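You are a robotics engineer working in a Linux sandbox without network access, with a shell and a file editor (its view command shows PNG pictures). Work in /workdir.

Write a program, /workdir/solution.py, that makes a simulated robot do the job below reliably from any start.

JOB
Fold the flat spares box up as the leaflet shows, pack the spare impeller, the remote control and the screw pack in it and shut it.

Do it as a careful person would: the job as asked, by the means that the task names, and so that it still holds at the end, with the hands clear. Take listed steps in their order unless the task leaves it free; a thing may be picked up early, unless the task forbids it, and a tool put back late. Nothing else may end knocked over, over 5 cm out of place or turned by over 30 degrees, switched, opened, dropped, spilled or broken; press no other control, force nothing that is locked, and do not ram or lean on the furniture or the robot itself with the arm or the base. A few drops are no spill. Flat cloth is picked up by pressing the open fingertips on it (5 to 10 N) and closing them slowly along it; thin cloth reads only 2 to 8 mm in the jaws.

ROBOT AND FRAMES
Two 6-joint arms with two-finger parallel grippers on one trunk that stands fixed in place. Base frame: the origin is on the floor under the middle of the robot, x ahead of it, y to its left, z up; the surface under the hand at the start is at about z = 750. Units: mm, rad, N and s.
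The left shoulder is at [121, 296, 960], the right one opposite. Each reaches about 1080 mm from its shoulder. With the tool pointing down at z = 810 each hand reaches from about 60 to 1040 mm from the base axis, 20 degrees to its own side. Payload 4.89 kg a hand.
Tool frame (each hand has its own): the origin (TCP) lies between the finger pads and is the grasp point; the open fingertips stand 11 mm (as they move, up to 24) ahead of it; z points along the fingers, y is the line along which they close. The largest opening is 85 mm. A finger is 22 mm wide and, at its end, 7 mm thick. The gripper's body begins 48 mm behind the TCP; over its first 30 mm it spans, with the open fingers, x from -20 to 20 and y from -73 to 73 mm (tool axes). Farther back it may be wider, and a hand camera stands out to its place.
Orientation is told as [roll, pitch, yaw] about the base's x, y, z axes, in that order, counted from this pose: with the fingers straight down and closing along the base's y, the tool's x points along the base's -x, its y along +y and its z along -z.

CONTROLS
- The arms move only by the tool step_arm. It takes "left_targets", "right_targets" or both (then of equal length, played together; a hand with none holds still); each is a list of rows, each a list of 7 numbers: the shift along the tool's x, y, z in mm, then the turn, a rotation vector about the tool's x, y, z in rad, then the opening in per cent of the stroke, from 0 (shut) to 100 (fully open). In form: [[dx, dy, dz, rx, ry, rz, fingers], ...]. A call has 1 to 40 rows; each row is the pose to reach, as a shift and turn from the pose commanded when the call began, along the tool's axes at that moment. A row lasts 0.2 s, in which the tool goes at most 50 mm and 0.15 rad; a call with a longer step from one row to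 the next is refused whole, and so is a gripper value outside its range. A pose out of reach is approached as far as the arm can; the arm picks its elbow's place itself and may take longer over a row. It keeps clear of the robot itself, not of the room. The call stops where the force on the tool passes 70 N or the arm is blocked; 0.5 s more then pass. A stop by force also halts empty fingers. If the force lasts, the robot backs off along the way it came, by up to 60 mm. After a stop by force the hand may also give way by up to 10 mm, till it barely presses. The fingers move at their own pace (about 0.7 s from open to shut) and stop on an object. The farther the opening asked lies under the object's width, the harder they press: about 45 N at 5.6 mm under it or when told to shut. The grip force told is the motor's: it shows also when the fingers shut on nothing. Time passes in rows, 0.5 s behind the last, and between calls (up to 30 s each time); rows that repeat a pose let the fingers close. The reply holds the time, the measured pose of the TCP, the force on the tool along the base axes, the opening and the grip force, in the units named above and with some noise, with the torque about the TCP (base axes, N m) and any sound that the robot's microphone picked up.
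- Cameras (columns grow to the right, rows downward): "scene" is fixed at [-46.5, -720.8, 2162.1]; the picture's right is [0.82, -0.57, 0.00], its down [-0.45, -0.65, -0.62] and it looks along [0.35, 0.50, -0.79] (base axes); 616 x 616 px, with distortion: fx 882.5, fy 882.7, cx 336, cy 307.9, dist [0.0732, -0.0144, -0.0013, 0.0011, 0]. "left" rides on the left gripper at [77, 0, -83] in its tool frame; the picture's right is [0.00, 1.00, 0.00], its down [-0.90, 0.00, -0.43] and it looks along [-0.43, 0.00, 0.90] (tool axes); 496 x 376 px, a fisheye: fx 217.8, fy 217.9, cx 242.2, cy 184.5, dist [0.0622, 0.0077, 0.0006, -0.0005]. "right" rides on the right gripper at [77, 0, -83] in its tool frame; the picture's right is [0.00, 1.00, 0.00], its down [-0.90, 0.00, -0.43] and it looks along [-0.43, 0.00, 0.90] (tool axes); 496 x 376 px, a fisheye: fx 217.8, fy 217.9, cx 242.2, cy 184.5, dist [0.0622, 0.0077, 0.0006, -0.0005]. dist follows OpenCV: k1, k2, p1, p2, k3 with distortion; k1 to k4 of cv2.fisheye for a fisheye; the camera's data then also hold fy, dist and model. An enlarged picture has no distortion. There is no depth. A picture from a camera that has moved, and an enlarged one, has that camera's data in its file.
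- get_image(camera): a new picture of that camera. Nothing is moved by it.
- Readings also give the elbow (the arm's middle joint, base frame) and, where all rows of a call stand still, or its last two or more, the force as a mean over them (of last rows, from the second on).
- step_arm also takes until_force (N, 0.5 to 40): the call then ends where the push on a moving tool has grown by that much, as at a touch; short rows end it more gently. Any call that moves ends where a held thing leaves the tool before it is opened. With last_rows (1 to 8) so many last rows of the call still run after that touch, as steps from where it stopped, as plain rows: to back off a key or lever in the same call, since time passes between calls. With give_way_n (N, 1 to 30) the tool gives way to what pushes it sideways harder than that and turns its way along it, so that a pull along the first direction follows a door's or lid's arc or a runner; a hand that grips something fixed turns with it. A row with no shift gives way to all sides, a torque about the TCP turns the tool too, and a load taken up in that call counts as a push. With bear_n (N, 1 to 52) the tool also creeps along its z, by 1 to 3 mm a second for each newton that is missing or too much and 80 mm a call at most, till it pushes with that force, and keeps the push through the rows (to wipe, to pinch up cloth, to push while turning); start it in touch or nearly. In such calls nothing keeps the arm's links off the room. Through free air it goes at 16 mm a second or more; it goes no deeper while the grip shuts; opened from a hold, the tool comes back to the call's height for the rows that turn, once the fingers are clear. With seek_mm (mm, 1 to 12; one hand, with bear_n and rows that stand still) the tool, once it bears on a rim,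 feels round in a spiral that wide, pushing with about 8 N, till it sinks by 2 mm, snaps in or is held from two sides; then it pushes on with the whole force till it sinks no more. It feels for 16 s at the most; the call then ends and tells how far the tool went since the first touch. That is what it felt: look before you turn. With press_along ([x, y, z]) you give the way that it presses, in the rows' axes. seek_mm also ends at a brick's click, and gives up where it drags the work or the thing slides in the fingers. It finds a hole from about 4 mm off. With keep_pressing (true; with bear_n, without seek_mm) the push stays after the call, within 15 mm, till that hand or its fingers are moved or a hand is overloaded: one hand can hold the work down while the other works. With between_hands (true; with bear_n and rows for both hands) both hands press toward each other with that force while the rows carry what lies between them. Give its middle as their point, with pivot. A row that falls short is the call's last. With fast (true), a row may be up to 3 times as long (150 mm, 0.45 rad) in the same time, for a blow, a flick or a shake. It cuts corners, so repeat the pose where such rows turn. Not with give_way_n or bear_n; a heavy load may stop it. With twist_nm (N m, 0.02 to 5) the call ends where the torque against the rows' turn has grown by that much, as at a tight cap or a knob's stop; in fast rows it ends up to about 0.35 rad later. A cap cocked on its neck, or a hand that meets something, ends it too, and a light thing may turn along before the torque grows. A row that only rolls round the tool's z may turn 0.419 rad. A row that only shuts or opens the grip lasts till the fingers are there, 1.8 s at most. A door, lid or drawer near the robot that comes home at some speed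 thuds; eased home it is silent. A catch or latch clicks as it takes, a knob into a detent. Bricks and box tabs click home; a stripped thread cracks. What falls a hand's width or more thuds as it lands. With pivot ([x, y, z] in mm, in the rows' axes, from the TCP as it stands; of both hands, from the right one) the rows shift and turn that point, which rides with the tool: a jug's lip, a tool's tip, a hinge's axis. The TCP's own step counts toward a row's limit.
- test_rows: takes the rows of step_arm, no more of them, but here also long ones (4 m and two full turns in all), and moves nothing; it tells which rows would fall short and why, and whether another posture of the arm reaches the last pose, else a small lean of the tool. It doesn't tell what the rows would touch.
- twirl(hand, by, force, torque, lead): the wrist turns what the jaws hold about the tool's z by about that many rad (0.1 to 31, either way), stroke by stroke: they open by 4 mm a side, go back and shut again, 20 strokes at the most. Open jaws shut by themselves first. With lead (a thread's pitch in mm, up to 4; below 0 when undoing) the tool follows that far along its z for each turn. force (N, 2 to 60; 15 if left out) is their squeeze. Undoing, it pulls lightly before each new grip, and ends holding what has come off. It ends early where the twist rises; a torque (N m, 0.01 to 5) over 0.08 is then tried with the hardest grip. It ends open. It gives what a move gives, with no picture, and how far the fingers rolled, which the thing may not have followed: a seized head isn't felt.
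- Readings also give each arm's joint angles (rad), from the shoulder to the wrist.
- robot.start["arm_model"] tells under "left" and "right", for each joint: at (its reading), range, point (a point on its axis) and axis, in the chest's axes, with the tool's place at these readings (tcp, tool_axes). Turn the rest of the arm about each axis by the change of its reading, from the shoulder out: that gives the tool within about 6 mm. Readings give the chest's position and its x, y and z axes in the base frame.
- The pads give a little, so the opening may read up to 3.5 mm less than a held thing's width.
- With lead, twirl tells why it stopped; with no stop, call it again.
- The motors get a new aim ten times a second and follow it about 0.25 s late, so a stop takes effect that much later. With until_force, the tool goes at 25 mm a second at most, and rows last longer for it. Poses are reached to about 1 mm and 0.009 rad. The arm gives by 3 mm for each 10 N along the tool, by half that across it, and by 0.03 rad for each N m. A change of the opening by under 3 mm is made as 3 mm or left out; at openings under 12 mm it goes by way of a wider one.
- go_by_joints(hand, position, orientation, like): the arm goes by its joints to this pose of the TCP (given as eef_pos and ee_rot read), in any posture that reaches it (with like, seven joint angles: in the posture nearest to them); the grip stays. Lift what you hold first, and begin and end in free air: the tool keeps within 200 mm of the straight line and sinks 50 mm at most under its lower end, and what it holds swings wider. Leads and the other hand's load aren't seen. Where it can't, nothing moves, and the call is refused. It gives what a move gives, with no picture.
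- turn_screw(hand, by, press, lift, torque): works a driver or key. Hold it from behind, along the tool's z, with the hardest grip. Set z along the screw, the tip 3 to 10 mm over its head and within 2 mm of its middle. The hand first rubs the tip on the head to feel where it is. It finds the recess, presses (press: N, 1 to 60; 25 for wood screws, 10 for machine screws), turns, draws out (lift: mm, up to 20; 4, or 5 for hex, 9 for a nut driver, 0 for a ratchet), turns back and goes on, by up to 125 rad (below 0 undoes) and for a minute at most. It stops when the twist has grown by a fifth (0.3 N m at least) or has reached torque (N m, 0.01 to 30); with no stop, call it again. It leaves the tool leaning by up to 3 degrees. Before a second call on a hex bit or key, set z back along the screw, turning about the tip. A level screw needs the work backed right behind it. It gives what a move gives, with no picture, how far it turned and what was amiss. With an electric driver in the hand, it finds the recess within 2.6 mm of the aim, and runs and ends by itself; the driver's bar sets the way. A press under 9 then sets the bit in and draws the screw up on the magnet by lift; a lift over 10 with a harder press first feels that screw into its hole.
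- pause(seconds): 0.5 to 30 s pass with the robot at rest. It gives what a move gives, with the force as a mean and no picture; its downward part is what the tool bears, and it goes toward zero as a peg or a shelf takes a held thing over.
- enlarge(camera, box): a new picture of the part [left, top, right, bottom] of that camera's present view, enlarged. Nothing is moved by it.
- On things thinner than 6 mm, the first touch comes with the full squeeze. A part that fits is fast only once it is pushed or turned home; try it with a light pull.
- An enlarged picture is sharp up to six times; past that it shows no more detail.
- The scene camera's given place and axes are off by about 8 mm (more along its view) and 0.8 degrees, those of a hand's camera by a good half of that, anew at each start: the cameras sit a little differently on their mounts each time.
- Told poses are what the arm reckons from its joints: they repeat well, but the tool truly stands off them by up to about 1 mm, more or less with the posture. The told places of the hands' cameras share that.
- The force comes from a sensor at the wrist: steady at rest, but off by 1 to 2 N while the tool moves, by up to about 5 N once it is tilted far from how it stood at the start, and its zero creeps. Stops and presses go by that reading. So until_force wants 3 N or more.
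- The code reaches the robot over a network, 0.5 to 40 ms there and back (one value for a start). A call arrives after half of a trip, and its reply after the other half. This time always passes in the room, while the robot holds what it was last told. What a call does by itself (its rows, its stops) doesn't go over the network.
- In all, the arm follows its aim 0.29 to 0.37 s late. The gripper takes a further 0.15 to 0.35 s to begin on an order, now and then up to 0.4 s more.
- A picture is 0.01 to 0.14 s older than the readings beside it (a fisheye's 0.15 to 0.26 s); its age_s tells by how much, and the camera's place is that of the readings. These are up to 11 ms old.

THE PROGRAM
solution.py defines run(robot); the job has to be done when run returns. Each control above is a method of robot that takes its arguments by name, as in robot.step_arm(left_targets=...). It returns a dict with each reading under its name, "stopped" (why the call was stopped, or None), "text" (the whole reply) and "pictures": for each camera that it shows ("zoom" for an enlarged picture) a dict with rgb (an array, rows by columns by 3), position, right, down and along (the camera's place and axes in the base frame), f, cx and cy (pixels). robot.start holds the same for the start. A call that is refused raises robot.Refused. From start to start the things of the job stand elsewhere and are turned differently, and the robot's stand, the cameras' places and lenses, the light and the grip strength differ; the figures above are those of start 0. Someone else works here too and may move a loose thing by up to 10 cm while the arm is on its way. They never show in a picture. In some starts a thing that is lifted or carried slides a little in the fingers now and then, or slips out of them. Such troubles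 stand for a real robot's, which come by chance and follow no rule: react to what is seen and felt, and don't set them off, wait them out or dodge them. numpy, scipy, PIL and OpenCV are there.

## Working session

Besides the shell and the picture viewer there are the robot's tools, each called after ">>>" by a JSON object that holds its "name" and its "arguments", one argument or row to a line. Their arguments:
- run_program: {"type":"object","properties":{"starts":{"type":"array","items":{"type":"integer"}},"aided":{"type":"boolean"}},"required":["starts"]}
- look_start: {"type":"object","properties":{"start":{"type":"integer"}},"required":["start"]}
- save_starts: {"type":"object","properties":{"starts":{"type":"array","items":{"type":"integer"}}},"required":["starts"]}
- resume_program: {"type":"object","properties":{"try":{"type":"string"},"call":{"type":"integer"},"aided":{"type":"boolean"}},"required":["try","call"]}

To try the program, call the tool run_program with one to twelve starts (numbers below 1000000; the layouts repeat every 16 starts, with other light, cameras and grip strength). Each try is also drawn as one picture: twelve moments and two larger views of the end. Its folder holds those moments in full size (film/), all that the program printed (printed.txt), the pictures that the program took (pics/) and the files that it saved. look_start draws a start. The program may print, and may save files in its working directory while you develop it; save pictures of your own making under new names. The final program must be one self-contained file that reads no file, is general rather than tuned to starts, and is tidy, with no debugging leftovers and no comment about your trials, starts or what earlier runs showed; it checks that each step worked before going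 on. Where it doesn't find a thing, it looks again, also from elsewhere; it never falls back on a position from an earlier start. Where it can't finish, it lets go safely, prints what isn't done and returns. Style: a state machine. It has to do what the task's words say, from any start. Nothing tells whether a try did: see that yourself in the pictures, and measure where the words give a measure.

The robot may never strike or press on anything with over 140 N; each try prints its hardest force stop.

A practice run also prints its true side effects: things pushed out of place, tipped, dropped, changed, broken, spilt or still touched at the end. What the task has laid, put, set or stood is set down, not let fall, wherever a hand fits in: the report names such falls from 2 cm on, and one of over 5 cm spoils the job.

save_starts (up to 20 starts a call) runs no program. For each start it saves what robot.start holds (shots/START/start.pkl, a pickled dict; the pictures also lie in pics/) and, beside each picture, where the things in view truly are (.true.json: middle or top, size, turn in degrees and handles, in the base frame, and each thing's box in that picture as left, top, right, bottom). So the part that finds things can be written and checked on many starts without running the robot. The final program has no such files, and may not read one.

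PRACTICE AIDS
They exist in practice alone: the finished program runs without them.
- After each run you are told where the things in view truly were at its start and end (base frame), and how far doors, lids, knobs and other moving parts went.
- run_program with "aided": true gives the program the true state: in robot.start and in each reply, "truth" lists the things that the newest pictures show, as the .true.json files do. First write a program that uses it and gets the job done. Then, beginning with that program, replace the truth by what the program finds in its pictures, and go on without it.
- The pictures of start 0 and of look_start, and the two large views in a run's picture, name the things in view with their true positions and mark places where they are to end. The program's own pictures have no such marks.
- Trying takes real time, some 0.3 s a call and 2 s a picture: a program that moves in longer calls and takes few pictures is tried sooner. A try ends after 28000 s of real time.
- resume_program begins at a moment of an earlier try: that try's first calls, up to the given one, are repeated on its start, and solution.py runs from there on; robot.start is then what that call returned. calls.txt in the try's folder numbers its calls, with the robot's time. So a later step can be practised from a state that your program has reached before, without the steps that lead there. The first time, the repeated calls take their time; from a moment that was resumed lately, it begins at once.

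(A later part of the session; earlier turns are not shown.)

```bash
                return
            self.slide(*self.plan_slide(goal))
            self.refind_blank()
        raise Trouble('the flat box does not follow the fingers')

    def refind_blank(self):
        views = [hand.look() for hand in (self.left, self.right)]
        box, agreement = fit_box(views, search_box(views, self.box, range(-60, 61, 3), 150))
        if agreement < 0.8:
            raise Trouble('the flat box is lost from sight')
        self.box = box

    def notch_pose(self, place, grip, outward, height):
        """A shut hand in the notch between a back ear and a lid wing, the blank's middle being at place."""
        hand, side, quarter = grip
        x, y = np.add((134, 150.3) if quarter % 2 else (131, 146), outward * np.array([0.9, 0.45]))
        tip = np.array([*place[:2], TABLE_Z]) + spin(place[2]) @ (side * x, y - BLANK_MIDDLE, height)
        from_shoulder = (tip - hand.arm.points[0])[:2]
        distance = np.linalg.norm(from_shoulder)
        lean = -from_shoulder / distance * np.clip((distance - 780) / 4, 0, 25)
        return Pose(tip + UP * 10 * sind(np.linalg.norm(lean)), np.array([place[2] + 90 * quarter, *lean]), 0)

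    def plan_slide(self, goal):
        """The way for the blank that keeps farthest from other things, and which hand takes which notch."""
        room = self.rig.room
        start, end = (np.array([*box.point(0, BLANK_MIDDLE, 0)[:2], box.yaw]) for box in (self.box, goal))
        rim = np.concatenate([tween([*panel[3], panel[3][0]], 4) for panel in PANELS.values()]) - (0, BLANK_MIDDLE)
        routes = []
        for x, y, early, late in product(range(500, 801, 50), range(-260, 61, 40), (0, 0.2), (0.8, 1)):
            turn = end[2] - start[2]
            keys = np.array([start, (x, y, start[2] + early * turn), (x, y, start[2] + late * turn), end])
            spots = np.array([rim @ spin(yaw)[:2, :2].T + middle for *middle, yaw in tween(keys, 8)])
            squeeze = np.maximum(0, 25 - room.grid.read(room.spacing, spots).min(1)) ** 2
            if x > room.near + 185:
                routes.append((squeeze.sum() + np.abs(np.diff(keys[:, :2], axis=0)).sum() / 5, keys))
        for _, keys in sorted(routes, key=lambda route: route[0])[:40]:
            steps = np.ceil(np.abs(np.diff(keys, axis=0) / (6, 6, 2.5)).max(1)).astype(int)
            places = [start] + [place for a, b, n in zip(keys, keys[1:], steps) for place in tween([a, b], n)]
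            for side in (NEAR, FAR):
                mean = (start[2] + end[2]) / 2
                grips = [(self.left, side, round((160 - mean) / 90)), (self.right, -side, round((200 - mean) / 90))]
                paths = {grip[0]: grip[0].path(self.notch_pose(start, grip, 11, 100)) for grip in grips}
                count = max(map(len, paths.values()))
                for grip in grips:
                    lead = paths[grip[0]]
                    paths[grip[0]] = (lead + lead[-1:] * count)[:count] + [self.notch_pose(p, grip, 0, 0) for p in places]
                if not self.rig.objection(paths):
                    return places, grips
        raise Trouble('there is no way to slide the flat box')

    def slide(self, places, grips):
        """Cage the blank between two fingertips that run on the table."""
        def move(poses, **pace):
            self.rig.play({grip[0]: grip[0].path(*poses(grip), **pace) for grip in grips})

        move(lambda grip: [self.notch_pose(places[0], grip, 11, 100)])
        planned = self.box
        self.refind_blank()
        if np.abs(self.box.place - planned.place).max() > 4:
            return
        move(lambda grip: [self.notch_pose(places[0], grip, 11, 8)])
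        height, free = {}, {}
        for grip in grips:
            hand, level = grip[0], self.notch_pose(places[0], grip, 11, 0)
            free[grip] = hand.force[2]
            if not hand.touch(level.raised(-5)):
                raise Trouble('the table was not felt')
            height[grip] = hand.measured().tip[2] - level.tip[2] - 2.5
        move(lambda grip: [self.notch_pose(places[0], grip, out, height[grip]) for out in (11, 0)], speed=4)
        for first in range(1, len(places), 10):
            move(lambda grip: [self.notch_pose(place, grip, 0, height[grip]) for place in places[first:first + 10]])
            for grip in grips:
                height[grip] += np.clip((grip[0].force[2] - free[grip] - 7) / 4, -1.5, 1.5)
        move(lambda grip: [self.notch_pose(places[-1], grip, 8, z) for z in (height[grip] + 2, 130)])
        self.box = Box(*(places[-1] - spin(places[-1][2]) @ (0, BLANK_MIDDLE, 0)))

    def fold_panel(self, name, look, edge, over, seconds, enough, also=()):
        """Fold a panel with the right hand till it rests at `enough` degrees at least."""
        guesses = sweep(name, range(0, 50, 4)) + sweep(name, range(50, 111, 4), also)
        for extra in (0, 3, 6, None):
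            self.inspect(self.right, *look, guesses)
            if self.angle(name) >= enough:
                return
            if extra is not None:
                Edge(self, self.right, *edge).fold(self.angle(name), over + extra, seconds + extra)
        raise Trouble(f'the {name} springs back to {self.angle(name):.0f} degrees')

    def fold_sides(self):
        self.rig.play({self.left: self.left.path(Pose(self.box.point(0, -140, 140), self.box.stance(150), 0)),
                       self.right: self.right.path(Pose(self.box.point(0, 200, 150), self.box.stance(270), 0))})
        for sx, side in SIDE_NAME.items():
            if self.angle(f'{side} side') < 80:
                self.hold(self.left, f'floor for {side}', (-sx * 60, -25, 6), self.box.stance(180, 0, -28))
                splayed = {f'{side} {end} ear': -12 for end in ('front', 'back')}
                self.fold_panel(f'{side} side', ((0, 60, 190), 270), ((sx * HALF_X, 20), (sx, 0), WALL, 270, 40),
                                156, 7, 80, splayed)
                self.right.go(self.box.point(0, 200, 170))
        self.release()
        self.left.go(Pose(self.box.point(-35, -170, 170), self.box.stance(180)))

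    def fold_ears(self, hand, sy, end, over):
        """Sweep both ears of one end inward with the shut fingers."""
        names = {sx: f'{side} {end} ear' for sx, side in SIDE_NAME.items()}
        guesses = [dict(zip(names.values(), angles)) for angles in product((-12, 84), repeat=2)]
        for attempt in range(3):
            self.inspect(hand, (-35, sy * 100, 190), 180, guesses)
            straight = [sx for sx in names if self.angle(names[sx]) < 45]
            if not straight:
                return
            for sx in straight if attempt < 2 else ():
                self.fold_ear(hand, sx, sy, over)
        raise Trouble('an ear still stands out')

    def fold_ear(self, hand, sx, sy, over):
        box, stance = self.box, self.box.stance(180)

        def behind(angle, clear=0):
            along, normal = np.array([-sx * sind(angle), sy * cosd(angle), 0]), np.array([sx * cosd(angle), sy * sind(angle), 0])
            offset = shut_fingers_extent(stance, box.way(*normal)) + CARD / 2 + clear
            spot = (sx * (HALF_X + 1.3), sy * EAR_Y, 18) + along * np.interp(angle, [40, 110], [46, 34]) + normal * offset
            return Pose(box.point(*spot), stance, 0)

        hand.go(behind(-12, 12).raised(80), behind(-12, 12))
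        hand.go(*map(behind, np.linspace(-12, 90, 14)))
        hand.go(*map(behind, np.linspace(90, over, 10)))
        self.rig.pause(6)
        hand.go(*map(behind, np.linspace(over, 65, 9)), behind(65).raised(80))

    def fold_front_ears(self):
        self.hold_floor_back()
        self.fold_ears(self.left, -1, 'front', 140)

    def inspect_front(self):
        guesses = [{'front wall': 0, 'wall top': curl / 4, 'inner wall': curl} for curl in (0, 14)]
        for top, inner in ((4, 14), (30, 50), (81, 98)):
            guesses += sweep('front wall', range(15, 91, 5), {'wall top': top, 'inner wall': inner})
        self.inspect(self.left, (-35, -110, 190), 180, guesses)

    def raise_front_wall(self):
        """Lift the inner wall's edge and carry it up till the front wall has stood upright."""
        self.hold_floor_back()
        self.inspect_front()
        if self.angle('front wall') > 30:
            return
        box, hand, gap = self.box, self.left, 36
        edge = Edge(self, hand, (0, -138), (0, -1), 54.7, 180, gap)
        edge.crack(48)

        def outer_finger(y, z, lean):
            return Pose(box.point(0, *((y, z) + gap / 2 * polar(lean))), box.stance(180, 0, -lean), gap)

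        def behind(front, curl, pinch, lean):
            if front + curl < 90 + lean:
                y, z = on_inner_wall(front, curl, INNER) + (pinch, 0) - 10 * polar(90 + lean)
            else:
                y, z = on_inner_wall(front, curl, INNER - 10)
            return outer_finger(y - edge.felt_u, max(z, 0.5) + edge.felt_z, lean)

        keys = [(0, 11, 3, 6.5), (6, 22, 3, 6.5), (15, 35, 3, 6.5), (30, 42, 2, 6.5),
                (50, 42, 0, 10), (70, 40, 0, 18), (86, 38, 0, 22)]
        way = [behind(*key) for key in tween(keys, 5)]
        hand.go(behind(*keys[0]), speed=4, dwell=1)
        hand.go(*way)
        self.rig.pause(2)
        hand.go(*way[-2:-12:-2], outer_finger(-150, 95, 20), outer_finger(-170, 115, 20), Pose(gap=0))
        self.inspect_front()
        if self.angle('front wall') < 30:
            raise Trouble('the front wall has not come up')

    def square_side(self, sx):
        """Push a side wall upright, or its ear would catch under the inner wall."""
        def beside(x, z):
            return self.box.point(sx * x, -55, z)

        self.left.go(Pose(beside(135, 130), self.box.stance(180), 0), beside(135, 44), beside(122, 44))
        self.left.go(beside(113.5, 44), speed=4, dwell=2)
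        self.left.go(beside(124, 44), speed=2)
        self.left.go(beside(130, 44), beside(130, 140))

    def lock_inner_wall(self):
        """Roll the inner wall over the ears and stroke it down till its tabs drop into the slots."""
        self.hold_floor_back()
        for sx in (NEAR, FAR):
            self.square_side(sx)
        box, hand, clicks = self.box, self.left, self.rig.clicks

        def at(y, z):
            return Pose(box.point(0, y, z), box.stance(90), 0)

        hand.go(box.point(-100, -175, 140))
        hand.go(at(-178, 100), speed=25)
        free = hand.force
        hand.go(at(-155, 82), at(-120, 92), at(-85, 95), at(-64, 92), speed=10)
        hand.go(at(-63, 84), at(-66, 75), at(-71, 65), at(-73, 60), speed=3)
        hand.go(at(-55, 59), at(-38, 57), speed=4)
        roll = [(-64, 55.5) + radius * polar(-angle) + CARD / 2 * polar(90 - angle)
                for angle, radius in ((15, 29), (30, 31), (45, 33), (60, 33), (70, 33), (80, 33), (90, 33))]
        hand.go(*(at(*spot) for spot in roll), speed=3)
        for push, stroke in ((3, 0), (9, 0), *((10 + down / 4, down) for down in (6, 12, 15, 18, 21, 24))):
            hand.go(at(*(roll[-1] - (push, stroke))), speed=3)
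            if np.linalg.norm(hand.force - free) > 50:
                break
        hand.go(at(-45, 20), at(-35, 70), at(-70, 130), speed=12)
        self.inspect_front()
        if self.angle('front wall') < (80 if self.rig.clicks > clicks else 87):
            raise Trouble('the tabs have not locked')
        self.box = self.box.bent({'wall top': 83, 'inner wall': 97, 'left front ear': 90, 'right front ear': 90})
        self.release()
        self.right.go(Pose(self.box.point(0, 200, 150), self.box.stance(180)))

    def fold_back_ears(self):
        self.hold_wall_top()
        self.fold_ears(self.right, 1, 'back', 145)
        self.right.go(self.box.point(0, 330, 150))

    def fold_flap(self):
        """The flap is left springy, for it is its push on the inner wall that keeps the lid shut."""
        self.hold(self.left, 'lid', (0, 148, 8), self.box.stance(90, 0, -31))
        self.fold_panel('lid flap', ((-35, 280, 180), 180), ((0, FLAP_Y), (0, 1), FLAP, 180, 40), 116, 3, 52)

    def fold_wings(self):
        """The wings are to rest past upright, so that they find their own way in between the sides."""
        for sx, side in SIDE_NAME.items():
            if self.angle(f'{side} lid wing') < 87:
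                self.right.go(Pose(self.box.point(0, 340, 170), self.box.stance(270), 0))
                self.hold(self.left, f'lid for {side}', (-sx * 50, 200, 6), self.box.stance(180, 0, -28))
                self.fold_panel(f'{side} lid wing', ((0, 270, 200), 270), ((sx * LID_X, 245), (sx, 0), WING, 270, 40),
                                161, 7, 87)
        self.right.go(self.box.point(0, 340, 170))

    def raise_back_wall(self):
        """Take the lid by its flap and swing it upright, which creases the back wall."""
        self.hold_wall_top()
        look = (-35, 250, 260), 180, [{'back wall': angle, 'lid': angle / 15} for angle in range(0, 61, 3)]
        self.inspect(self.right, *look)
        if self.angle('back wall') > 20:
            return
        box, hand, flap = self.box, self.right, self.angle('lid flap') + 1

        def on_flap(angle, gap, out=22):
            spot = (HALF_Y, CARD / 2) + (WALL + LID + 1) * polar(angle) + out * polar(angle + flap)
            return Pose(box.point(0, *spot), box.stance(180, 0, 90 - angle - flap), gap)

        now = self.angle('back wall')
        hand.go(on_flap(now, 36, 110), on_flap(now, 36))
        hand.go(on_flap(now, 0))
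        hand.go(*(on_flap(angle, 0) for angle in np.linspace(now + 2, 88, 30)))
        self.rig.pause(3)
        hand.go(*(on_flap(angle, 0) for angle in np.linspace(88, 42, 10)))
        hand.go(on_flap(42, 36))
        hand.go(on_flap(42, 36, 80))
        self.inspect(self.right, *look)
        if self.angle('back wall') < 20:
            raise Trouble('the back wall has not come up')

E
cat > src/e_pack.py <<'E'
    def pack(self):
        self.release()
        self.right.go(Pose(self.box.point(0, 330, 270), self.box.stance(180), 0))
        for _ in range(len(SPARES) + 8):
            view = self.inspect(self.left, (-45, -10, 180))
            inside = Grid.around(self.box.origin, 130, 2)
            places = {spare.name: find_spare(view, spare, inside) for spare in SPARES}
            missing = [spare for spare in SPARES if not self.lies_well(spare, places[spare.name])]
            if not missing:
                return
            try:
                self.fetch(missing[0], places[missing[0].name])
            except Trouble as trouble:
                print(f'{missing[0].name}: {trouble}')
                self.put_down()
                self.rise(self.left)
        raise Trouble(f'the {missing[0].name} is not in the box')

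    def lies_well(self, spare, place):
        """Whether it is in the box, and out of the way of the wings and the flap."""
        if place is None:
            return False
        x, y, _ = self.box.local(np.concatenate(spare.placed(place))).T
        return np.abs(x).max() < 93 and -67 < y.min() and y.max() < 78

    def seek(self, spare):
        for x, y in ((760, 290), (840, 350), (600, 330), (820, 60), (560, 60), (800, -200), (540, -200)):
            pose = Pose(np.array([x, y, 960.0]), np.array([180, -15, -5]), 0)
            if not self.rig.objection({self.left: self.left.path(pose)}):
                self.left.go(pose)
                place = find_spare(self.left.look(), spare, self.rig.room.top)
                if place is not None:
                    return place
        raise Trouble('it is not in sight')

    def choose_grasp(self, spare, place):
        """The most upright grasp that the arm can reach, and its lean about the closing line."""
        options = []
        for turn, pitch, roll in product(np.arange(-360, 361, spare.symmetry), range(-30, 31, 6), range(-18, 19, 6)):
            heading = place[2] + turn - 90
            if 55 < heading < 305:
                lean = pitch * polar(heading) + roll * polar(heading - 90)
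                height = max(spare.grip[1], 2.5 + FINGER_HALF * sind(abs(pitch)) + spare.opening / 2 * sind(abs(roll)))
                tip = np.array([*(place[:2] + spare.grip[0] * polar(heading + 90)), TABLE_Z + height])
                cost = abs(pitch) + abs(roll) * spare.opening / 15 + abs(heading - 180) / 15
                options.append((cost, Pose(tip, np.array([heading, *lean]), spare.opening), pitch))
        for _, grasp, pitch in sorted(options, key=lambda option: option[0]):
            if not self.rig.objection({self.left: self.left.path(grasp.raised(60), grasp)}):
                return grasp, pitch
        raise Trouble('it is out of reach')

    def gripping(self):
        return self.left.reading('finger_force') > 8 and self.left.reading('opening') > 8

    def fetch(self, spare, place):
        """Take a spare and set it down on its spot in the box."""
        hand, box = self.left, self.box
        place = self.seek(spare) if place is None else place
        for _ in range(4):
            grasp, pitch = self.choose_grasp(spare, place)
            hand.go(grasp.raised(max(60, hand.pose.tip[2] - grasp.tip[2] - 60)), grasp.raised(60))
            planned, place = place, find_spare(hand.look(), spare, Grid.around(place, 180, 2))
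            if place is None:
                place = self.seek(spare)
            elif np.linalg.norm(place[:2] - planned[:2]) < 15:
                break
        grasp, pitch = self.choose_grasp(spare, place)
        hand.go(grasp.raised(32))
        if hand.touch(grasp, force=5, speed=5) and hand.measured().tip[2] - grasp.tip[2] > 3:
            raise Trouble('a finger came down on something')
        self.held = spare
        for gap in np.arange(spare.width - 2.5, spare.width / 2, -3.5):
            hand.go(Pose(gap=gap))
            hand.go(dwell=2)
            if self.gripping():
                break
        else:
            raise Trouble('the fingers shut on nothing')

        heading, height = grasp.stance[0], grasp.tip[2] - TABLE_Z
        slip = (hand.pose.gap + 2.5 - spare.width) / 2 if spare.grip[0] else 0
        stance = np.array([box.yaw, *(pitch * polar(box.yaw))])
        x, y = np.add(spare.spot, (0, 17 - slip if spare.grip[0] else 0))
        low = grasp.tip + UP * 30
        if np.abs(box.local(low)[:2]).max() > 100:
            hand.go(low, speed=15)
            hand.go((min(low[0], self.rig.room.row_end.min() - 90), *low[1:]), Pose(box.point(x, -180, height + 30), stance), speed=30)
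        hand.go(hand.pose.tip + UP * (TABLE_Z + height + 76 - hand.pose.tip[2]), Pose(box.point(x, y, height + 76), stance), speed=25)
        if not self.gripping():
            raise Trouble('it has slipped out')
        hand.touch(box.point(x, y, height), force=4, speed=5)
        self.held = None
        hand.go(Pose(gap=hand.pose.gap + 9))
        hand.go(hand.pose.raised(100), speed=20)

    def behind_lid(self, back, lid, radius, lean, heading=270, clear=0):
        """The shut right hand behind the lid: under its end while it is low, else against its face."""
        stance, angle = self.box.stance(heading, 0, lean), back + lid
        if angle < 90 - lean:
            spot = on_lid(back, lid, LID + 1.4) + (FINGER_HALF + clear) * polar(-lean)
            spot -= np.interp(angle, [30, 70], [28, 21]) * polar(90 - lean)
        else:
            normal = polar(angle - 90)
            spot = on_lid(back, lid, radius) + normal * (clear + shut_fingers_extent(stance, self.box.way(0, *normal)))
        return Pose(self.box.point(0, *spot), stance, 0)

    def astride(self, lid, gap=62, lean=None):
        """One finger on the lid, the other behind the back wall as a stop for the box."""
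        spot = on_lid(90, lid + 4.5, 52)    # a little further, for the finger's give
        if lean is None:
            lean = math.degrees(math.acos((HALF_Y + CARD / 2 - spot[0]) / gap))
        return Pose(self.box.point(0, *(spot + gap / 2 * polar(-lean))), self.box.stance(180, 0, lean), gap)

    def before_flap(self, lid, way, radius, clear=0):
        """The shut left hand on the flap's outer face; way is the flap's direction in the y-z plane."""
        spot = on_lid(90, lid, LID) - CARD / 2 * polar(lid) + radius * polar(way) + clear * polar(way - 90)
        return Pose(self.box.point(0, *(spot - FINGER_HALF * polar(25))), self.box.stance(90, 0, -25), 0)

    def inspect_lid(self):
        guesses = [{'back wall': 89, 'lid': 91, 'lid flap': 88}]
        guesses += sweep('lid', range(64, 85, 4), {'back wall': 89, 'lid flap': 75})
        guesses += [{'back wall': back, 'lid': lid, 'lid flap': 63} for back in range(24, 91, 6) for lid in (2, 14, 26, 38, 50, 62)]
        self.inspect(self.right, (-45, 170, 280), 180, guesses)
        return self.angle('back wall') + self.angle('lid') > 174

    def shut(self):
        """The right hand tips the lid over, and the left tucks the flap in behind the inner wall."""
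        left, right = self.left, self.right
        self.hold_wall_top()
        if self.inspect_lid():
            return self.release()
        box, start = self.box, min(30, self.angle('back wall') - 1)
        right.go(self.behind_lid(start, 0, 0, 35, 270, 30).raised(130), self.behind_lid(start, 0, 0, 35, 270, 30))
        right.go(self.behind_lid(start, 0, 0, 35, 270, 5), speed=8)
        right.go(*(self.behind_lid(*key) for key in
                   tween([(start, 0, 132, 35), (50, 2, 132, 28), (70, 6, 132, 18), (88, 10, 132, 15)], 6)))
        right.go(*(self.behind_lid(*key) for key in tween(
            [(88, 10, 132, 15, 270), (90, 17, 95, 20, 270), (90, 25, 60, 25, 270), (90, 42, 55, 30, 225), (90, 57, 52, 30, 180)], 7)))
        right.go(*(self.astride(52.5, gap, 30) for gap in np.linspace(12, 62, 12)), dwell=2)
        right.go(self.astride(52.5), turn=2)

        self.holder = None
        left.let_up(box.way(0, -8, 16))
        left.go(box.point(0, -135, 85))
        self.rig.play({right: right.path(self.astride(64), speed=2),
                       left: left.path(self.before_flap(64, 203, 60, 10), self.before_flap(64, 203, 35, 10), speed=20)})
        left.go(*(self.before_flap(64, way, 35) for way in np.linspace(213, 260, 12)))
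        keys = tween([(64, 260, 35), (73, 266, 27), (79, 268, 16)], 6)
        self.rig.play({right: [self.astride(key[0]) for key in keys], left: [self.before_flap(*key) for key in keys]})
        left.go(box.point(0, -100, 72), box.point(0, -150, 120))
        free = right.force[2]
        for lid in (83, 87, 90):
            right.go(self.astride(lid), speed=2)
            if right.force[2] - free > 12:
                break
        self.rig.pause(6)
        right.go(right.pose.tip + box.way(0, 6, 12), speed=2)
        right.go(right.pose.tip + box.way(0, 110, 60), box.point(0, 250, 280))
        self.rig.pause(3)
        if not self.inspect_lid():
            raise Trouble('the lid has sprung open')


def run(robot):
    Job(robot).run()
E
cat > dev/tail.py <<'E'

# ---- dev only
import pickle, traceback
np.set_printoptions(precision=1,suppress=True,linewidth=170)
LOG=open('log.txt','w'); _print=print; TR={}; NS=[0]
def print(*a): _print(*a,file=LOG); LOG.flush()
ab=lambda n:''.join(w[0] for w in n.split()) if ' ' in n else n
def _wrap(c,n):
    def deco(f):
        old=getattr(c,n); setattr(c,n,lambda *a,**k:f(old,*a,**k))
    return deco
@_wrap(Hand,'look')
def _(old,h):
    h.rig.pause(.5); r=h.rig.robot.get_image(camera=h.name); NS[0]+=1
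    TR.update({t['name'].replace('flat spares box ',''):t for t in r.get('truth',[])})
    if not globals().get('DRY'): pickle.dump(dict(tag='x',cam=h.name,pic=r['pictures'][h.name],truth=dict(TR),mount=h.mount.copy(),box=None if not JOB[0].box else (JOB[0].box.place,JOB[0].box.angles)),open(f'snap{NS[0]:03d}.pkl','wb'))
    return View(r['pictures'][h.name],h.mount)
JOB=[None]; SEEN={}
def report(j,tag):
    b=j.box; t=TR.get('flat spares box'); out=[]
    for n,a in b.angles.items():
        ta=TR.get(n,{}).get('now')
        if abs(a-SEEN.get(n,0))>2.5 or (ta is not None and abs(ta-a)>4 and abs(ta-SEEN.get('t'+n,0))>2): out.append(f'{ab(n)}={a:.0f}'+('' if ta is None else f'/{ta:.0f}')); SEEN[n]=a; SEEN['t'+n]=ta or 0
    print(f' {tag} #{NS[0]} t={j.rig.reply["time"]:.0f}',b.place,*([f'err{b.place-[*t["centre"][:2],t["yaw"]%360]}'] if t else []),f'ag{AG[-1]:.2f}',*out)
AG=[0]; _fit=fit_box
def fit_box(*a):
    r=_fit(*a); AG.append(r[1])
    if r[1]<.85: print('   low agreement',round(r[1],2),f'#{NS[0]}')
    return r
_bm=best_match; SC=[0]
def best_match(*a):
    r=_bm(*a); SC.append(r[1]); return r
_fs=find_spare
def find_spare(v,sp,g):
    p=_fs(v,sp,g); t=TR.get(sp.name)
    if p is not None or SC[-1]>1.1: print(f'   {sp.name[:6]} #{NS[0]} {SC[-1]:.2f}',p,*([f'true{t["centre"]} {t["yaw"]} tilt{t["tilt"]}'] if t else []))
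    return p
for _n in ('inspect','refind_blank','find_box_again','survey'):
    @_wrap(Job,_n)
    def _(old,j,*a,_n=_n):
        r=old(j,*a); report(j,_n[:7]); return r
@_wrap(Rig,'play')
def _(old,g,paths,**k):
    t=g.reply['time']
    try: return old(g,paths,**k)
    except Trouble as e:
        if not str(e).startswith(('an arm','a place')) or 1: print('   play:',str(e)[:60],[(h.name,p[-1].tip,p[-1].stance) for h,p in paths.items()],traceback.extract_stack(limit=5)[0].name)
        raise
    finally:
        if g.reply['time']!=t:
            extra=[l[:160] for l in g.reply['text'].split('\n') if l and not l.startswith(('time','left_','right_','chest','left joints','right joints','truth','stops')) and 'as was asked' not in l]
            if extra: print('   !',*extra)
            if VERB[0] and JOB[0].box: print(f'     t={g.reply["time"]:.0f}',*[f'{h.name[0]} {JOB[0].box.local(h.measured().tip)} F{h.force@JOB[0].box.axes} g{h.reading("opening"):.0f}/{h.reading("finger_force"):.0f}' for h in paths])
VERB=[0]
def run(robot):
    if 'arm_model' not in robot.start: robot.start['arm_model']=MODEL
    j=JOB[0]=Job(robot); names=[n for n,_ in j.states]
    def logged(n,f):
        def g():
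            VERB[0]=any(v in n for v in VERBOSE); print(f'== {n} t={j.rig.reply["time"]:.0f} call={CALLS[0]}')
            if j.box and not globals().get('DRY'): pickle.dump(dict(box=(j.box.place,j.box.angles),mounts=(j.left.mount,j.right.mount),room=j.rig.room.__dict__|{'grid':None,'top':None,'spacing':None},poses=(tuple(j.left.pose),tuple(j.right.pose)),holder=j.holder and (j.holder[0].name,j.holder[1]),call=CALLS[0]),open(f'state{names.index(n):02d}.pkl','wb'))
            f()
        return g
    j.states=[(n,logged(n,f)) for n,f in j.states][FIRST:LAST]
    for m in ('step_arm','pause','get_image'):
        def count(*a,_f=getattr(robot,m),**k): CALLS[0]+=1; return _f(*a,**k)
        setattr(robot,m,count)
    if STATE:
        S=pickle.loads(STATE); j.box=Box(*S['box'][0],S['box'][1]); j.left.mount[:],j.right.mount[:]=S['mounts']
        r=j.rig.room=Room.__new__(Room); r.__dict__.update(S['room']); r.top=Grid((r.near,r.right),(r.far,r.wall),3)
        j.left.pose,j.right.pose=(Pose(*p) for p in S['poses']); j.holder=S['holder'] and (getattr(j,S['holder'][0]),S['holder'][1]); CALLS[0]=S['call']
    try: hook(j); j.run()
    except Exception: print(traceback.format_exc()[-900:])
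CALLS=[0]
def hook(j): pass
E
cat > dev/mk.py <<'E'
"""mk.py final | mk.py [first=N last=N verb=a,b run=DIR hook=FILE]"""
import sys,glob,pickle
src=''.join(open(f).read() for f in sorted(glob.glob('/workdir/src/[a-e]_*.py')))
if sys.argv[1:]!=['final']:
    o=dict(a.split('=') for a in sys.argv[1:]); first=int(o.get('first',0)); st=None; model=None
    if 'run' in o:
        st=open(f"/workdir/runs/{o['run']}/state{first:02d}.pkl",'rb').read(); print('resume at call',pickle.loads(st)['call'])
        model=pickle.load(open(f"/workdir/shots/{int(o['run'].split('start')[1])%16}/start.pkl",'rb'))['arm_model']
    src+=open('/workdir/dev/tail.py').read()+f"FIRST={first}; LAST={o.get('last')}; VERBOSE={[v for v in o.get('verb','').split(',') if v]}\nSTATE={st!r}\nMODEL={model!r}\n"
    if 'hook' in o: src+=open(o['hook']).read()
open('/workdir/solution.py','w').write(src)
E
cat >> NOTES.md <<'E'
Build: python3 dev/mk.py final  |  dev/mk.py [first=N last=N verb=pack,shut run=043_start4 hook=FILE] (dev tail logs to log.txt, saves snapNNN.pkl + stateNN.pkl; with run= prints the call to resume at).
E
python3 dev/mk.py && python3 -c "exec(open('solution.py').read())"
```

```text
(no output)
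```

```bash
cd /workdir && wc -l src/* dev/tail.py dev/mk.py && cat src/a_model.py src/b_vision.py
```

```text
  169 src/a_model.py
  239 src/b_vision.py
  223 src/c_robot.py
  501 src/d_job.py
  165 src/e_pack.py
   75 dev/tail.py
   11 dev/mk.py
 1383 total
"""Fold the flat spares box, pack the three spares in it and shut it.

The job is a state machine (class Job) that follows the leaflet. The hand cameras match a
hinged model of the card to its outline on the green table; that gives the box's place and
the angle of each fold, so that every state can check its work. One hand holds the card
down while the other creases it, well past the right angle because card springs back.

Units are mm, N, s and degrees. The box frame has its origin on the table under the middle
of the floor, y toward the lid and z up.
"""
import math
from itertools import product
from typing import NamedTuple

import cv2
import numpy as np
from scipy import ndimage
from scipy.optimize import least_squares
from scipy.spatial.transform import Rotation

TABLE_Z = 750.0
UP = np.array([0.0, 0.0, 1.0])


class Trouble(Exception):
    """A step has not worked."""


def sind(angle):
    return np.sin(np.radians(angle))


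def cosd(angle):
    return np.cos(np.radians(angle))


def polar(angle):
    return np.array([cosd(angle), sind(angle)])


def spin(angle):
    """Matrix of a turn about the vertical."""
    c, s = polar(angle)
    return np.array([[c, -s, 0], [s, c, 0], [0, 0, 1]])


def tween(keys, steps):
    """So many even steps from each key to the next."""
    keys = np.array(keys, float)
    return [a + (b - a) * i / steps for a, b in zip(keys, keys[1:]) for i in range(1, steps + 1)]


# ---------------------------------------------------------------- the box

CARD = 3.0                      # thickness
HALF_X, HALF_Y = 101.5, 81.5    # floor, from its middle to the creases
WALL, WALL_TOP, INNER = 53.2, 6.6, 51.4
LID, FLAP, WING = 153.1, 44.2, 45.0
LID_X, EAR_Y = 97.0, 78.3
FLAP_Y = HALF_Y + WALL + LID
BLANK_MIDDLE = 68.0             # y of the middle of the flat blank
FAR, NEAR = -1, 1               # signs of x once the blank is lined up
SIDE_NAME = {FAR: 'left', NEAR: 'right'}


def strip(y0, half0, y1, half1):
    return [(-half0, y0), (half0, y0), (half1, y1), (-half1, y1)]


def panel_table():
    """Per panel: its parent, a point of its crease, the way it points when flat, its outline."""
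    panels = {
        'floor': (None, (0, 0), (0, 1), strip(-81.5, 101.5, 81.5, 101.5)),
        'front wall': ('floor', (0, -81.5), (0, -1), strip(-81.5, 102.7, -134.7, 102.7)),
        'wall top': ('front wall', (0, -134.7), (0, -1), strip(-134.7, 102.7, -141.3, 102.7)),
        'inner wall': ('wall top', (0, -141.3), (0, -1), strip(-141.3, 98.5, -194, 95.7)),
        'back wall': ('floor', (0, 81.5), (0, 1), strip(81.5, 101.5, 134.7, 101.5)),
        'lid': ('back wall', (0, 134.7), (0, 1), strip(134.7, 97, 287.8, 97)),
        'lid flap': ('lid', (0, 287.8), (0, 1), strip(287.8, 92, 332, 80.5)),
    }
    side = np.array([(101.5, -78.3), (154.7, -78.3), (154.7, 78.3), (101.5, 78.3)])
    ear = np.array([(104.5, 78.3), (152.7, 78.3), (152.7, 118), (142.5, 138), (104.5, 138)])
    wing = np.array([(97, 140.5), (107.5, 143), (115.5, 149), (125.5, 161.5), (134, 175),
                     (142, 190), (142, 263), (97, 281)])
    for sx, name in SIDE_NAME.items():
        panels[f'{name} side'] = ('floor', (sx * HALF_X, 0), (sx, 0), side * (sx, 1))
        panels[f'{name} lid wing'] = ('lid', (sx * LID_X, 0), (sx, 0), wing * (sx, 1))
        for sy, end in ((-1, 'front'), (1, 'back')):
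            panels[f'{name} {end} ear'] = (f'{name} side', (0, sy * EAR_Y), (0, sy), ear * (sx, sy))
    return panels


PANELS = panel_table()


class Box:
    """The box's place on the table and the angle of each crease."""

    def __init__(self, x, y, yaw, angles=()):
        self.place = np.array([x, y, yaw], float)
        self.angles = {**dict.fromkeys(PANELS, 0.0), **dict(angles)}
        self.origin, self.yaw, self.axes = np.array([x, y, TABLE_Z]), yaw, spin(yaw)

    def bent(self, angles):
        return Box(*self.place, {**self.angles, **angles})

    def moved(self, place):
        return Box(*place, self.angles)

    def point(self, x, y, z):
        return self.origin + self.axes @ (x, y, z)

    def way(self, x, y, z):
        return self.axes @ (x, y, z)

    def local(self, point):
        return (point - self.origin) @ self.axes

    def stance(self, heading, lean_x=0.0, lean_y=0.0):
        """A hand's stance (see attitude), given for the lined-up box and turned along with it."""
        return np.array([heading + self.yaw - 180, *self.way(lean_x, lean_y, 0)[:2]])

    def pieces(self):
        """Per panel, the corners of both its faces in the base frame."""
        frames, pieces = {None: (self.axes, self.origin)}, []
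        for name, (parent, crease, way, outline) in PANELS.items():
            axes, origin = frames[parent]
            if self.angles[name]:
                axis = np.array([way[1], -way[0], 0]) * math.radians(self.angles[name])
                turn, pivot = Rotation.from_rotvec(axis).as_matrix(), np.array([*crease, CARD / 2])
                axes, origin = axes @ turn, origin + axes @ (pivot - turn @ pivot)
            frames[name] = axes, origin
            pieces.append(np.array([(x, y, z) for z in (0, CARD) for x, y in outline]) @ axes.T + origin)
        return pieces


# ---------------------------------------------------------------- the spares

class Spare(NamedTuple):
    """A thing to pack. In its own frame the fingers close along x."""
    name: str
    colours: dict       # how much each colour speaks for it
    pieces: list        # corners of its convex pieces
    symmetry: int       # the turn after which it looks the same
    width: float        # between the fingers
    opening: float      # of the fingers as they come down round it
    grip: tuple         # x and height of the fingertips' middle
    spot: tuple         # its place in the box

    def placed(self, place):
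        return [piece @ spin(place[2]).T + (*place[:2], TABLE_Z) for piece in self.pieces]


def block(x, y, z):
    return np.array(list(product((-x / 2, x / 2), (-y / 2, y / 2), (0, z))))


HUB = np.array([(*14.5 * polar(angle), z) for angle in range(0, 360, 30) for z in (0, 20)])
BLADE = np.array([(14, 5, 17), (35, 21, 19), (43, 22.5, 19), (50, 15, 16), (52.5, -4, 10),
                  (48.5, -14.5, 6), (42.5, -20.5, 3), (31, -23, 1), (11, -10.5, 3)])
SPARES = (
    # The impeller is taken between its hub and the tip of the blade opposite.
    Spare('spare impeller', {'orange': 1}, [HUB] + [BLADE @ spin(angle).T for angle in (0, 120, 240)],
          120, 72, 85, (15.5, 5), (-34, -12)),
    Spare('remote control', {'white': 1, 'blue': -1}, [block(36, 80, 17)], 180, 36, 52, (0, 6), (44, 36)),
    Spare('screw pack', {'blue': 1, 'white': 0.25}, [block(38, 55, 20)], 180, 38, 54, (0, 7), (55, -24)),
)


# ---------------------------------------------------------------- seeing

class Grid:
    """Square cells on the table; rows run along y and columns along x."""

    def __init__(self, low, high, cell):
        self.low, self.cell = np.array(low[:2], float), cell
        self.points = np.dstack(np.meshgrid(np.arange(low[0], high[0], cell), np.arange(low[1], high[1], cell)))
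        self.shape = self.points.shape[:2]

    @classmethod
    def around(cls, point, radius, cell):
        return cls(np.subtract(point[:2], radius), np.add(point[:2], radius + cell / 2), cell)

    def fill(self, polygons):
        mask = np.zeros(self.shape, np.uint8)
        for polygon in polygons:
            cv2.fillPoly(mask, [np.int32(np.round((polygon - self.low) / self.cell * 16))], 1, shift=4)
        return mask

    def read(self, values, points):
        where = np.moveaxis((points[..., :2] - self.low) / self.cell, -1, 0)[::-1]
        return ndimage.map_coordinates(values, where, order=1, mode='nearest')


class View:
    """A hand camera's picture. mount is that camera's error: three shifts and three turns."""

    def __init__(self, picture, mount):
        self.data, self.mount = picture, mount
        self.told_axes = np.column_stack([picture[key] for key in ('right', 'down', 'along')])
        self.rgb = cv2.GaussianBlur(np.float32(picture['rgb']), (0, 0), 0.7)
        r, g, b = cv2.split(self.rgb)
        total, bright = r + g + b + 20, self.rgb.max(2)
        self.blue = (b > 1.14 * g) & (b - r > 0.12 * total)
        self.green = (g - r > 0.1 * total) & ~self.blue
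        self.orange = ndimage.binary_dilation((r > 1.42 * g) & (r - b > 0.3 * total)) & ~self.green
        self.card = (r > g) & (r - b > 0.08 * total) & ~self.orange
        self.white = (np.ptp(self.rgb, axis=2) < 0.22 * bright) & (bright > 70) & ~self.card

    @property
    def eye(self):
        return self.data['position'] + self.told_axes @ self.mount[:3]

    def pixels(self, points):
        axes = self.told_axes @ Rotation.from_rotvec(np.radians(self.mount[3:])).as_matrix()
        ray = (points - self.eye) @ axes
        aside = np.hypot(ray[..., 0], ray[..., 1]) + 1e-9
        angle = np.arctan2(aside, ray[..., 2])
        angle = angle * np.polyval([*self.data['dist'][::-1], 1], angle ** 2)
        focal, centre = (self.data['f'], self.data['fy']), (self.data['cx'], self.data['cy'])
        return ray[..., :2] * (angle / aside)[..., None] * focal + centre

    @staticmethod
    def sample(image, pixels):
        return cv2.remap(np.float32(image), np.float32(pixels), None, cv2.INTER_LINEAR)

    def from_above(self, image, grid):
        """The image as it lies on the table."""
        return self.sample(image, self.pixels(np.dstack([grid.points, np.full(grid.shape, TABLE_Z)])))

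    def shadow(self, points):
        """The places on the table that these points hide from the camera."""
        eye = self.eye
        drop = np.maximum(eye[2] - points[:, 2:], 10)
        return eye[:2] + (points[:, :2] - eye[:2]) * (eye[2] - TABLE_Z) / drop

    def shadows(self, pieces):
        return [cv2.convexHull(np.float32(self.shadow(piece)))[:, 0] for piece in pieces]

    def card_map(self, grid):
        return self.from_above(np.float32(self.card) - self.green, grid)


def best_match(evidence, grid, view, pieces_at, around, turns, rim):
    """Best place (x, y, turn) of a thing in a map that is +1 on its colour and -1 off it.

    pieces_at gives its pieces for a place; they are drawn as the view would show them at
    the spot `around`. Also returns the score, 2 at the most.
    """
    best = None, -np.inf
    for turn in turns:
        shape = [shadow - around for shadow in view.shadows(pieces_at((*around, turn)))]
        radius = math.ceil((max(np.abs(polygon).max() for polygon in shape) + rim) / grid.cell)
        inside = Grid.around((0, 0), radius * grid.cell, grid.cell).fill(shape)
        ring = (cv2.distanceTransform(1 - inside, cv2.DIST_L2, 3) * grid.cell <= rim) & (inside == 0)
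        scores = cv2.matchTemplate(np.pad(np.float32(evidence), radius),
                                   np.float32(inside / inside.sum() - ring / ring.sum()), cv2.TM_CCORR)
        _, score, _, (column, row) = cv2.minMaxLoc(scores)
        if score > best[1]:
            best = np.array([*grid.points[row, column], turn]), score
    return best


def search_box(views, box, turns, radius):
    """Coarse place of the box, folded as it is, within a radius of where it is taken to be."""
    grid = Grid.around(box.origin, radius + 300, 4)
    evidence = np.clip(sum(view.card_map(grid) for view in views), -1, 1)
    place, _ = best_match(evidence, grid, views[0], lambda place: box.moved(place).pieces(),
                          box.origin[:2], box.yaw + np.array(turns), 16)
    return box.moved((*place[:2], place[2] % 360))


def find_spare(view, spare, region):
    """The spare's place (x, y, turn) within a grid, or None if the view doesn't show it."""
    image = sum(weight * getattr(view, colour) for colour, weight in spare.colours.items()) - 1.0 * (view.green | view.card)
    place, grid, turns = view.eye, region, np.arange(0, spare.symmetry, 10)
    for step in (10, 1.5, None):
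        place, score = best_match(view.from_above(image, grid), grid, view, spare.placed, place[:2], turns, 7)
        if step:
            grid, turns = Grid.around(place, 100, 1), place[2] + step * np.arange(-6, 7)
    return place if score > 1.25 else None


def outline_points(view, box, margin):
    """Points of the box's outline, each as two corners and the share of the way between them."""
    corners = np.concatenate(box.pieces())
    flat = view.shadow(corners)
    ends = np.cumsum([0] + [2 * len(panel[3]) for panel in PANELS.values()])
    hulls = [a + cv2.convexHull(np.float32(flat[a:b]), returnPoints=False)[:, 0] for a, b in zip(ends, ends[1:])]
    rows = []
    for hull in hulls:
        for i, j in zip(hull, np.roll(hull, -1)):
            count = int(np.linalg.norm(corners[j] - corners[i]) / 4)
            rows += [(i, j, k / count) for k in range(1, count)]
    first, second, share = (np.array(column) for column in zip(*rows))
    edge = flat[second] - flat[first]
    outward = edge[:, ::-1] * (1, -1) / (np.hypot(*edge.T)[:, None] + 1e-9)
    spots = flat[first] + edge * share[:, None]
    probes = spots + outward * np.array([0.5, margin / 2, margin])[:, None, None]
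    hidden = np.zeros(len(spots), bool)
    for hull in hulls:
        sides = np.roll(flat[hull], -1, 0) - flat[hull]
        offset = probes[:, :, None] - flat[hull]
        hidden |= (sides[:, 0] * offset[..., 1] >= sides[:, 1] * offset[..., 0]).all(2).any(0)
    return first[~hidden], second[~hidden], share[~hidden, None]


class Outline:
    """The box's expected outline in one view, paired with the card's edge as found there."""

    def __init__(self, view, box, reach):
        self.view = view
        self.first, self.second, self.share = outline_points(view, box, reach + 4)
        corners = np.concatenate(box.pieces())
        pixels = self.expected(corners)
        along = self.expected(corners, 0.01) - pixels
        self.normals = along[:, ::-1] * (-1, 1) / (np.hypot(*along.T)[:, None] + 1e-9)
        offsets = np.arange(-reach - 3, reach + 3.1, 0.5)
        scan = pixels[:, None] + self.normals[:, None] * offsets[:, None]
        green, card = view.sample(view.green, scan), view.sample(view.card, scan)
        level = view.sample(view.rgb[..., 1] - view.rgb[..., 0], scan)
        crossing = (card[:, :-12] > 0.5) & (green[:, 12:] > 0.5)
        slope = (level[:, 8:-4] - level[:, 4:-8]) * crossing
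        peak = np.clip(slope.argmax(1), 1, slope.shape[1] - 2)
        before, top, after = (slope[np.arange(len(peak)), peak + k] for k in (-1, 0, 1))
        self.found = (before > 0) & (after > 0) & (top >= np.maximum(before, after))
        shift = offsets[6 + peak] + 0.25 * (after - before) / np.maximum(2 * top - before - after, 1e-6)
        self.edge = pixels + self.normals * shift[:, None]
        self.clear = (np.maximum(green, card)[:, [0, -1]] > 0.5).all(1)

    def expected(self, corners, further=0.0):
        a, b = corners[self.first], corners[self.second]
        return self.view.pixels(a + (b - a) * (self.share + further))

    def misfit(self, corners):
        """Distances in pixels between the expected outline and the edge found."""
        return ((self.edge - self.expected(corners)) * self.normals).sum(1)[self.found]


def fit_box(views, box, mounts=(), reaches=(8, 4, 2)):
    """Refine the box's place, its creased angles and the given camera mounts.

    Returns the box and the share of its outline in sight that agrees with the pictures.
    """
    creased = [name for name, angle in box.angles.items() if angle]
    prior = np.concatenate([box.place, [box.angles[name] for name in creased], np.zeros(6 * len(mounts))])
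    spread = np.array([10, 10, 3] + [1.5] * len(creased) + [5, 5, 5, 0.5, 0.5, 0.5] * len(mounts))

    def adopt(values):
        for mount, part in zip(mounts, values[3 + len(creased):].reshape(-1, 6)):
            mount[:] = part
        return Box(*values[:3], zip(creased, values[3:]))

    def misfits(values):
        corners = np.concatenate(adopt(values).pieces())
        return np.concatenate([outline.misfit(corners) for outline in outlines])

    values = np.concatenate([prior[:3 + len(creased)], *mounts])
    for reach in reaches:
        outlines = [Outline(view, adopt(values), reach) for view in views]
        values = least_squares(lambda v: np.append(misfits(v), (v - prior) / spread), values,
                               loss='soft_l1', f_scale=reach / 4, max_nfev=8).x
    in_sight = sum((outline.clear | outline.found).sum() for outline in outlines)
    agreement = (np.abs(misfits(values)) < 1.5).sum() / max(in_sight, 80)
    return adopt(values), agreement


def likeliest(view, box, guesses):
    """Of several guesses at some creases' angles, the one that covers the card seen best."""
    grid = Grid.around(box.point(0, BLANK_MIDDLE, 0), 450, 1.5)
    evidence = view.card_map(grid)
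    return max(guesses, key=lambda guess: (evidence * grid.fill(view.shadows(box.bent(guess).pieces()))).sum())


class Room:
    """The table's edges and what stands on it: wherever no view shows green or the blank."""

    LEAFLET_SLOPE, LEAFLET_HEIGHT = 0.5, 280

    def __init__(self, views, blank):
        self.grid = grid = Grid((150, -760), (1500, 760), 4)
        xs, ys = grid.points[0, :, 0], grid.points[:, 0, 1]
        free = ndimage.binary_dilation(grid.fill([p[:len(p) // 2, :2] for p in blank.pieces()]), iterations=3)
        for view in views:
            free |= view.from_above(view.green, grid) > 0.6
        free = ndimage.binary_opening(free, np.ones((2, 2)))
        self.near = np.median(xs[free[np.abs(ys) < 300].argmax(1)])
        middle = free[:, (xs > self.near + 80) & (xs < self.near + 400)]
        self.wall = np.median(ys[::-1][middle[::-1].argmax(0)])
        gaps = ~middle[::-1] & (ys[::-1, None] < -350)
        self.right = np.median(np.where(gaps.any(0), ys[::-1][gaps.argmax(0)], ys[0]))
        rows = (ys > self.right + 30) & (ys < self.wall - 30)
        bulky = ndimage.binary_opening(~free, np.ones((19, 19))) & (xs > self.near + 400)
        self.row_y, self.row_end = ys[rows], xs[bulky[rows].argmax(1)]
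        self.far = self.row_end.max()
        self.spacing = ndimage.distance_transform_edt(free | (xs < self.near + 20)) * grid.cell
        self.top = Grid((self.near, self.right), (self.far, self.wall), 3)

    def clearance(self, beads):
        """Least distance of these balls from the side wall, the back wall and the leaflet."""
        x, y, z, radius = beads.T
        beside = np.abs(y[:, None] - self.row_y) < radius[:, None] + 4
        foot = np.where(beside, self.row_end, np.inf).min(1)
        leaflet = foot + self.LEAFLET_SLOPE * (z - TABLE_Z) - x - 1.1 * radius
        leaflet = np.maximum(leaflet, z - radius - TABLE_Z - self.LEAFLET_HEIGHT)
        return min(leaflet.min(), (self.far - x - radius).min(), (self.wall + 8 - y - radius).min())
```

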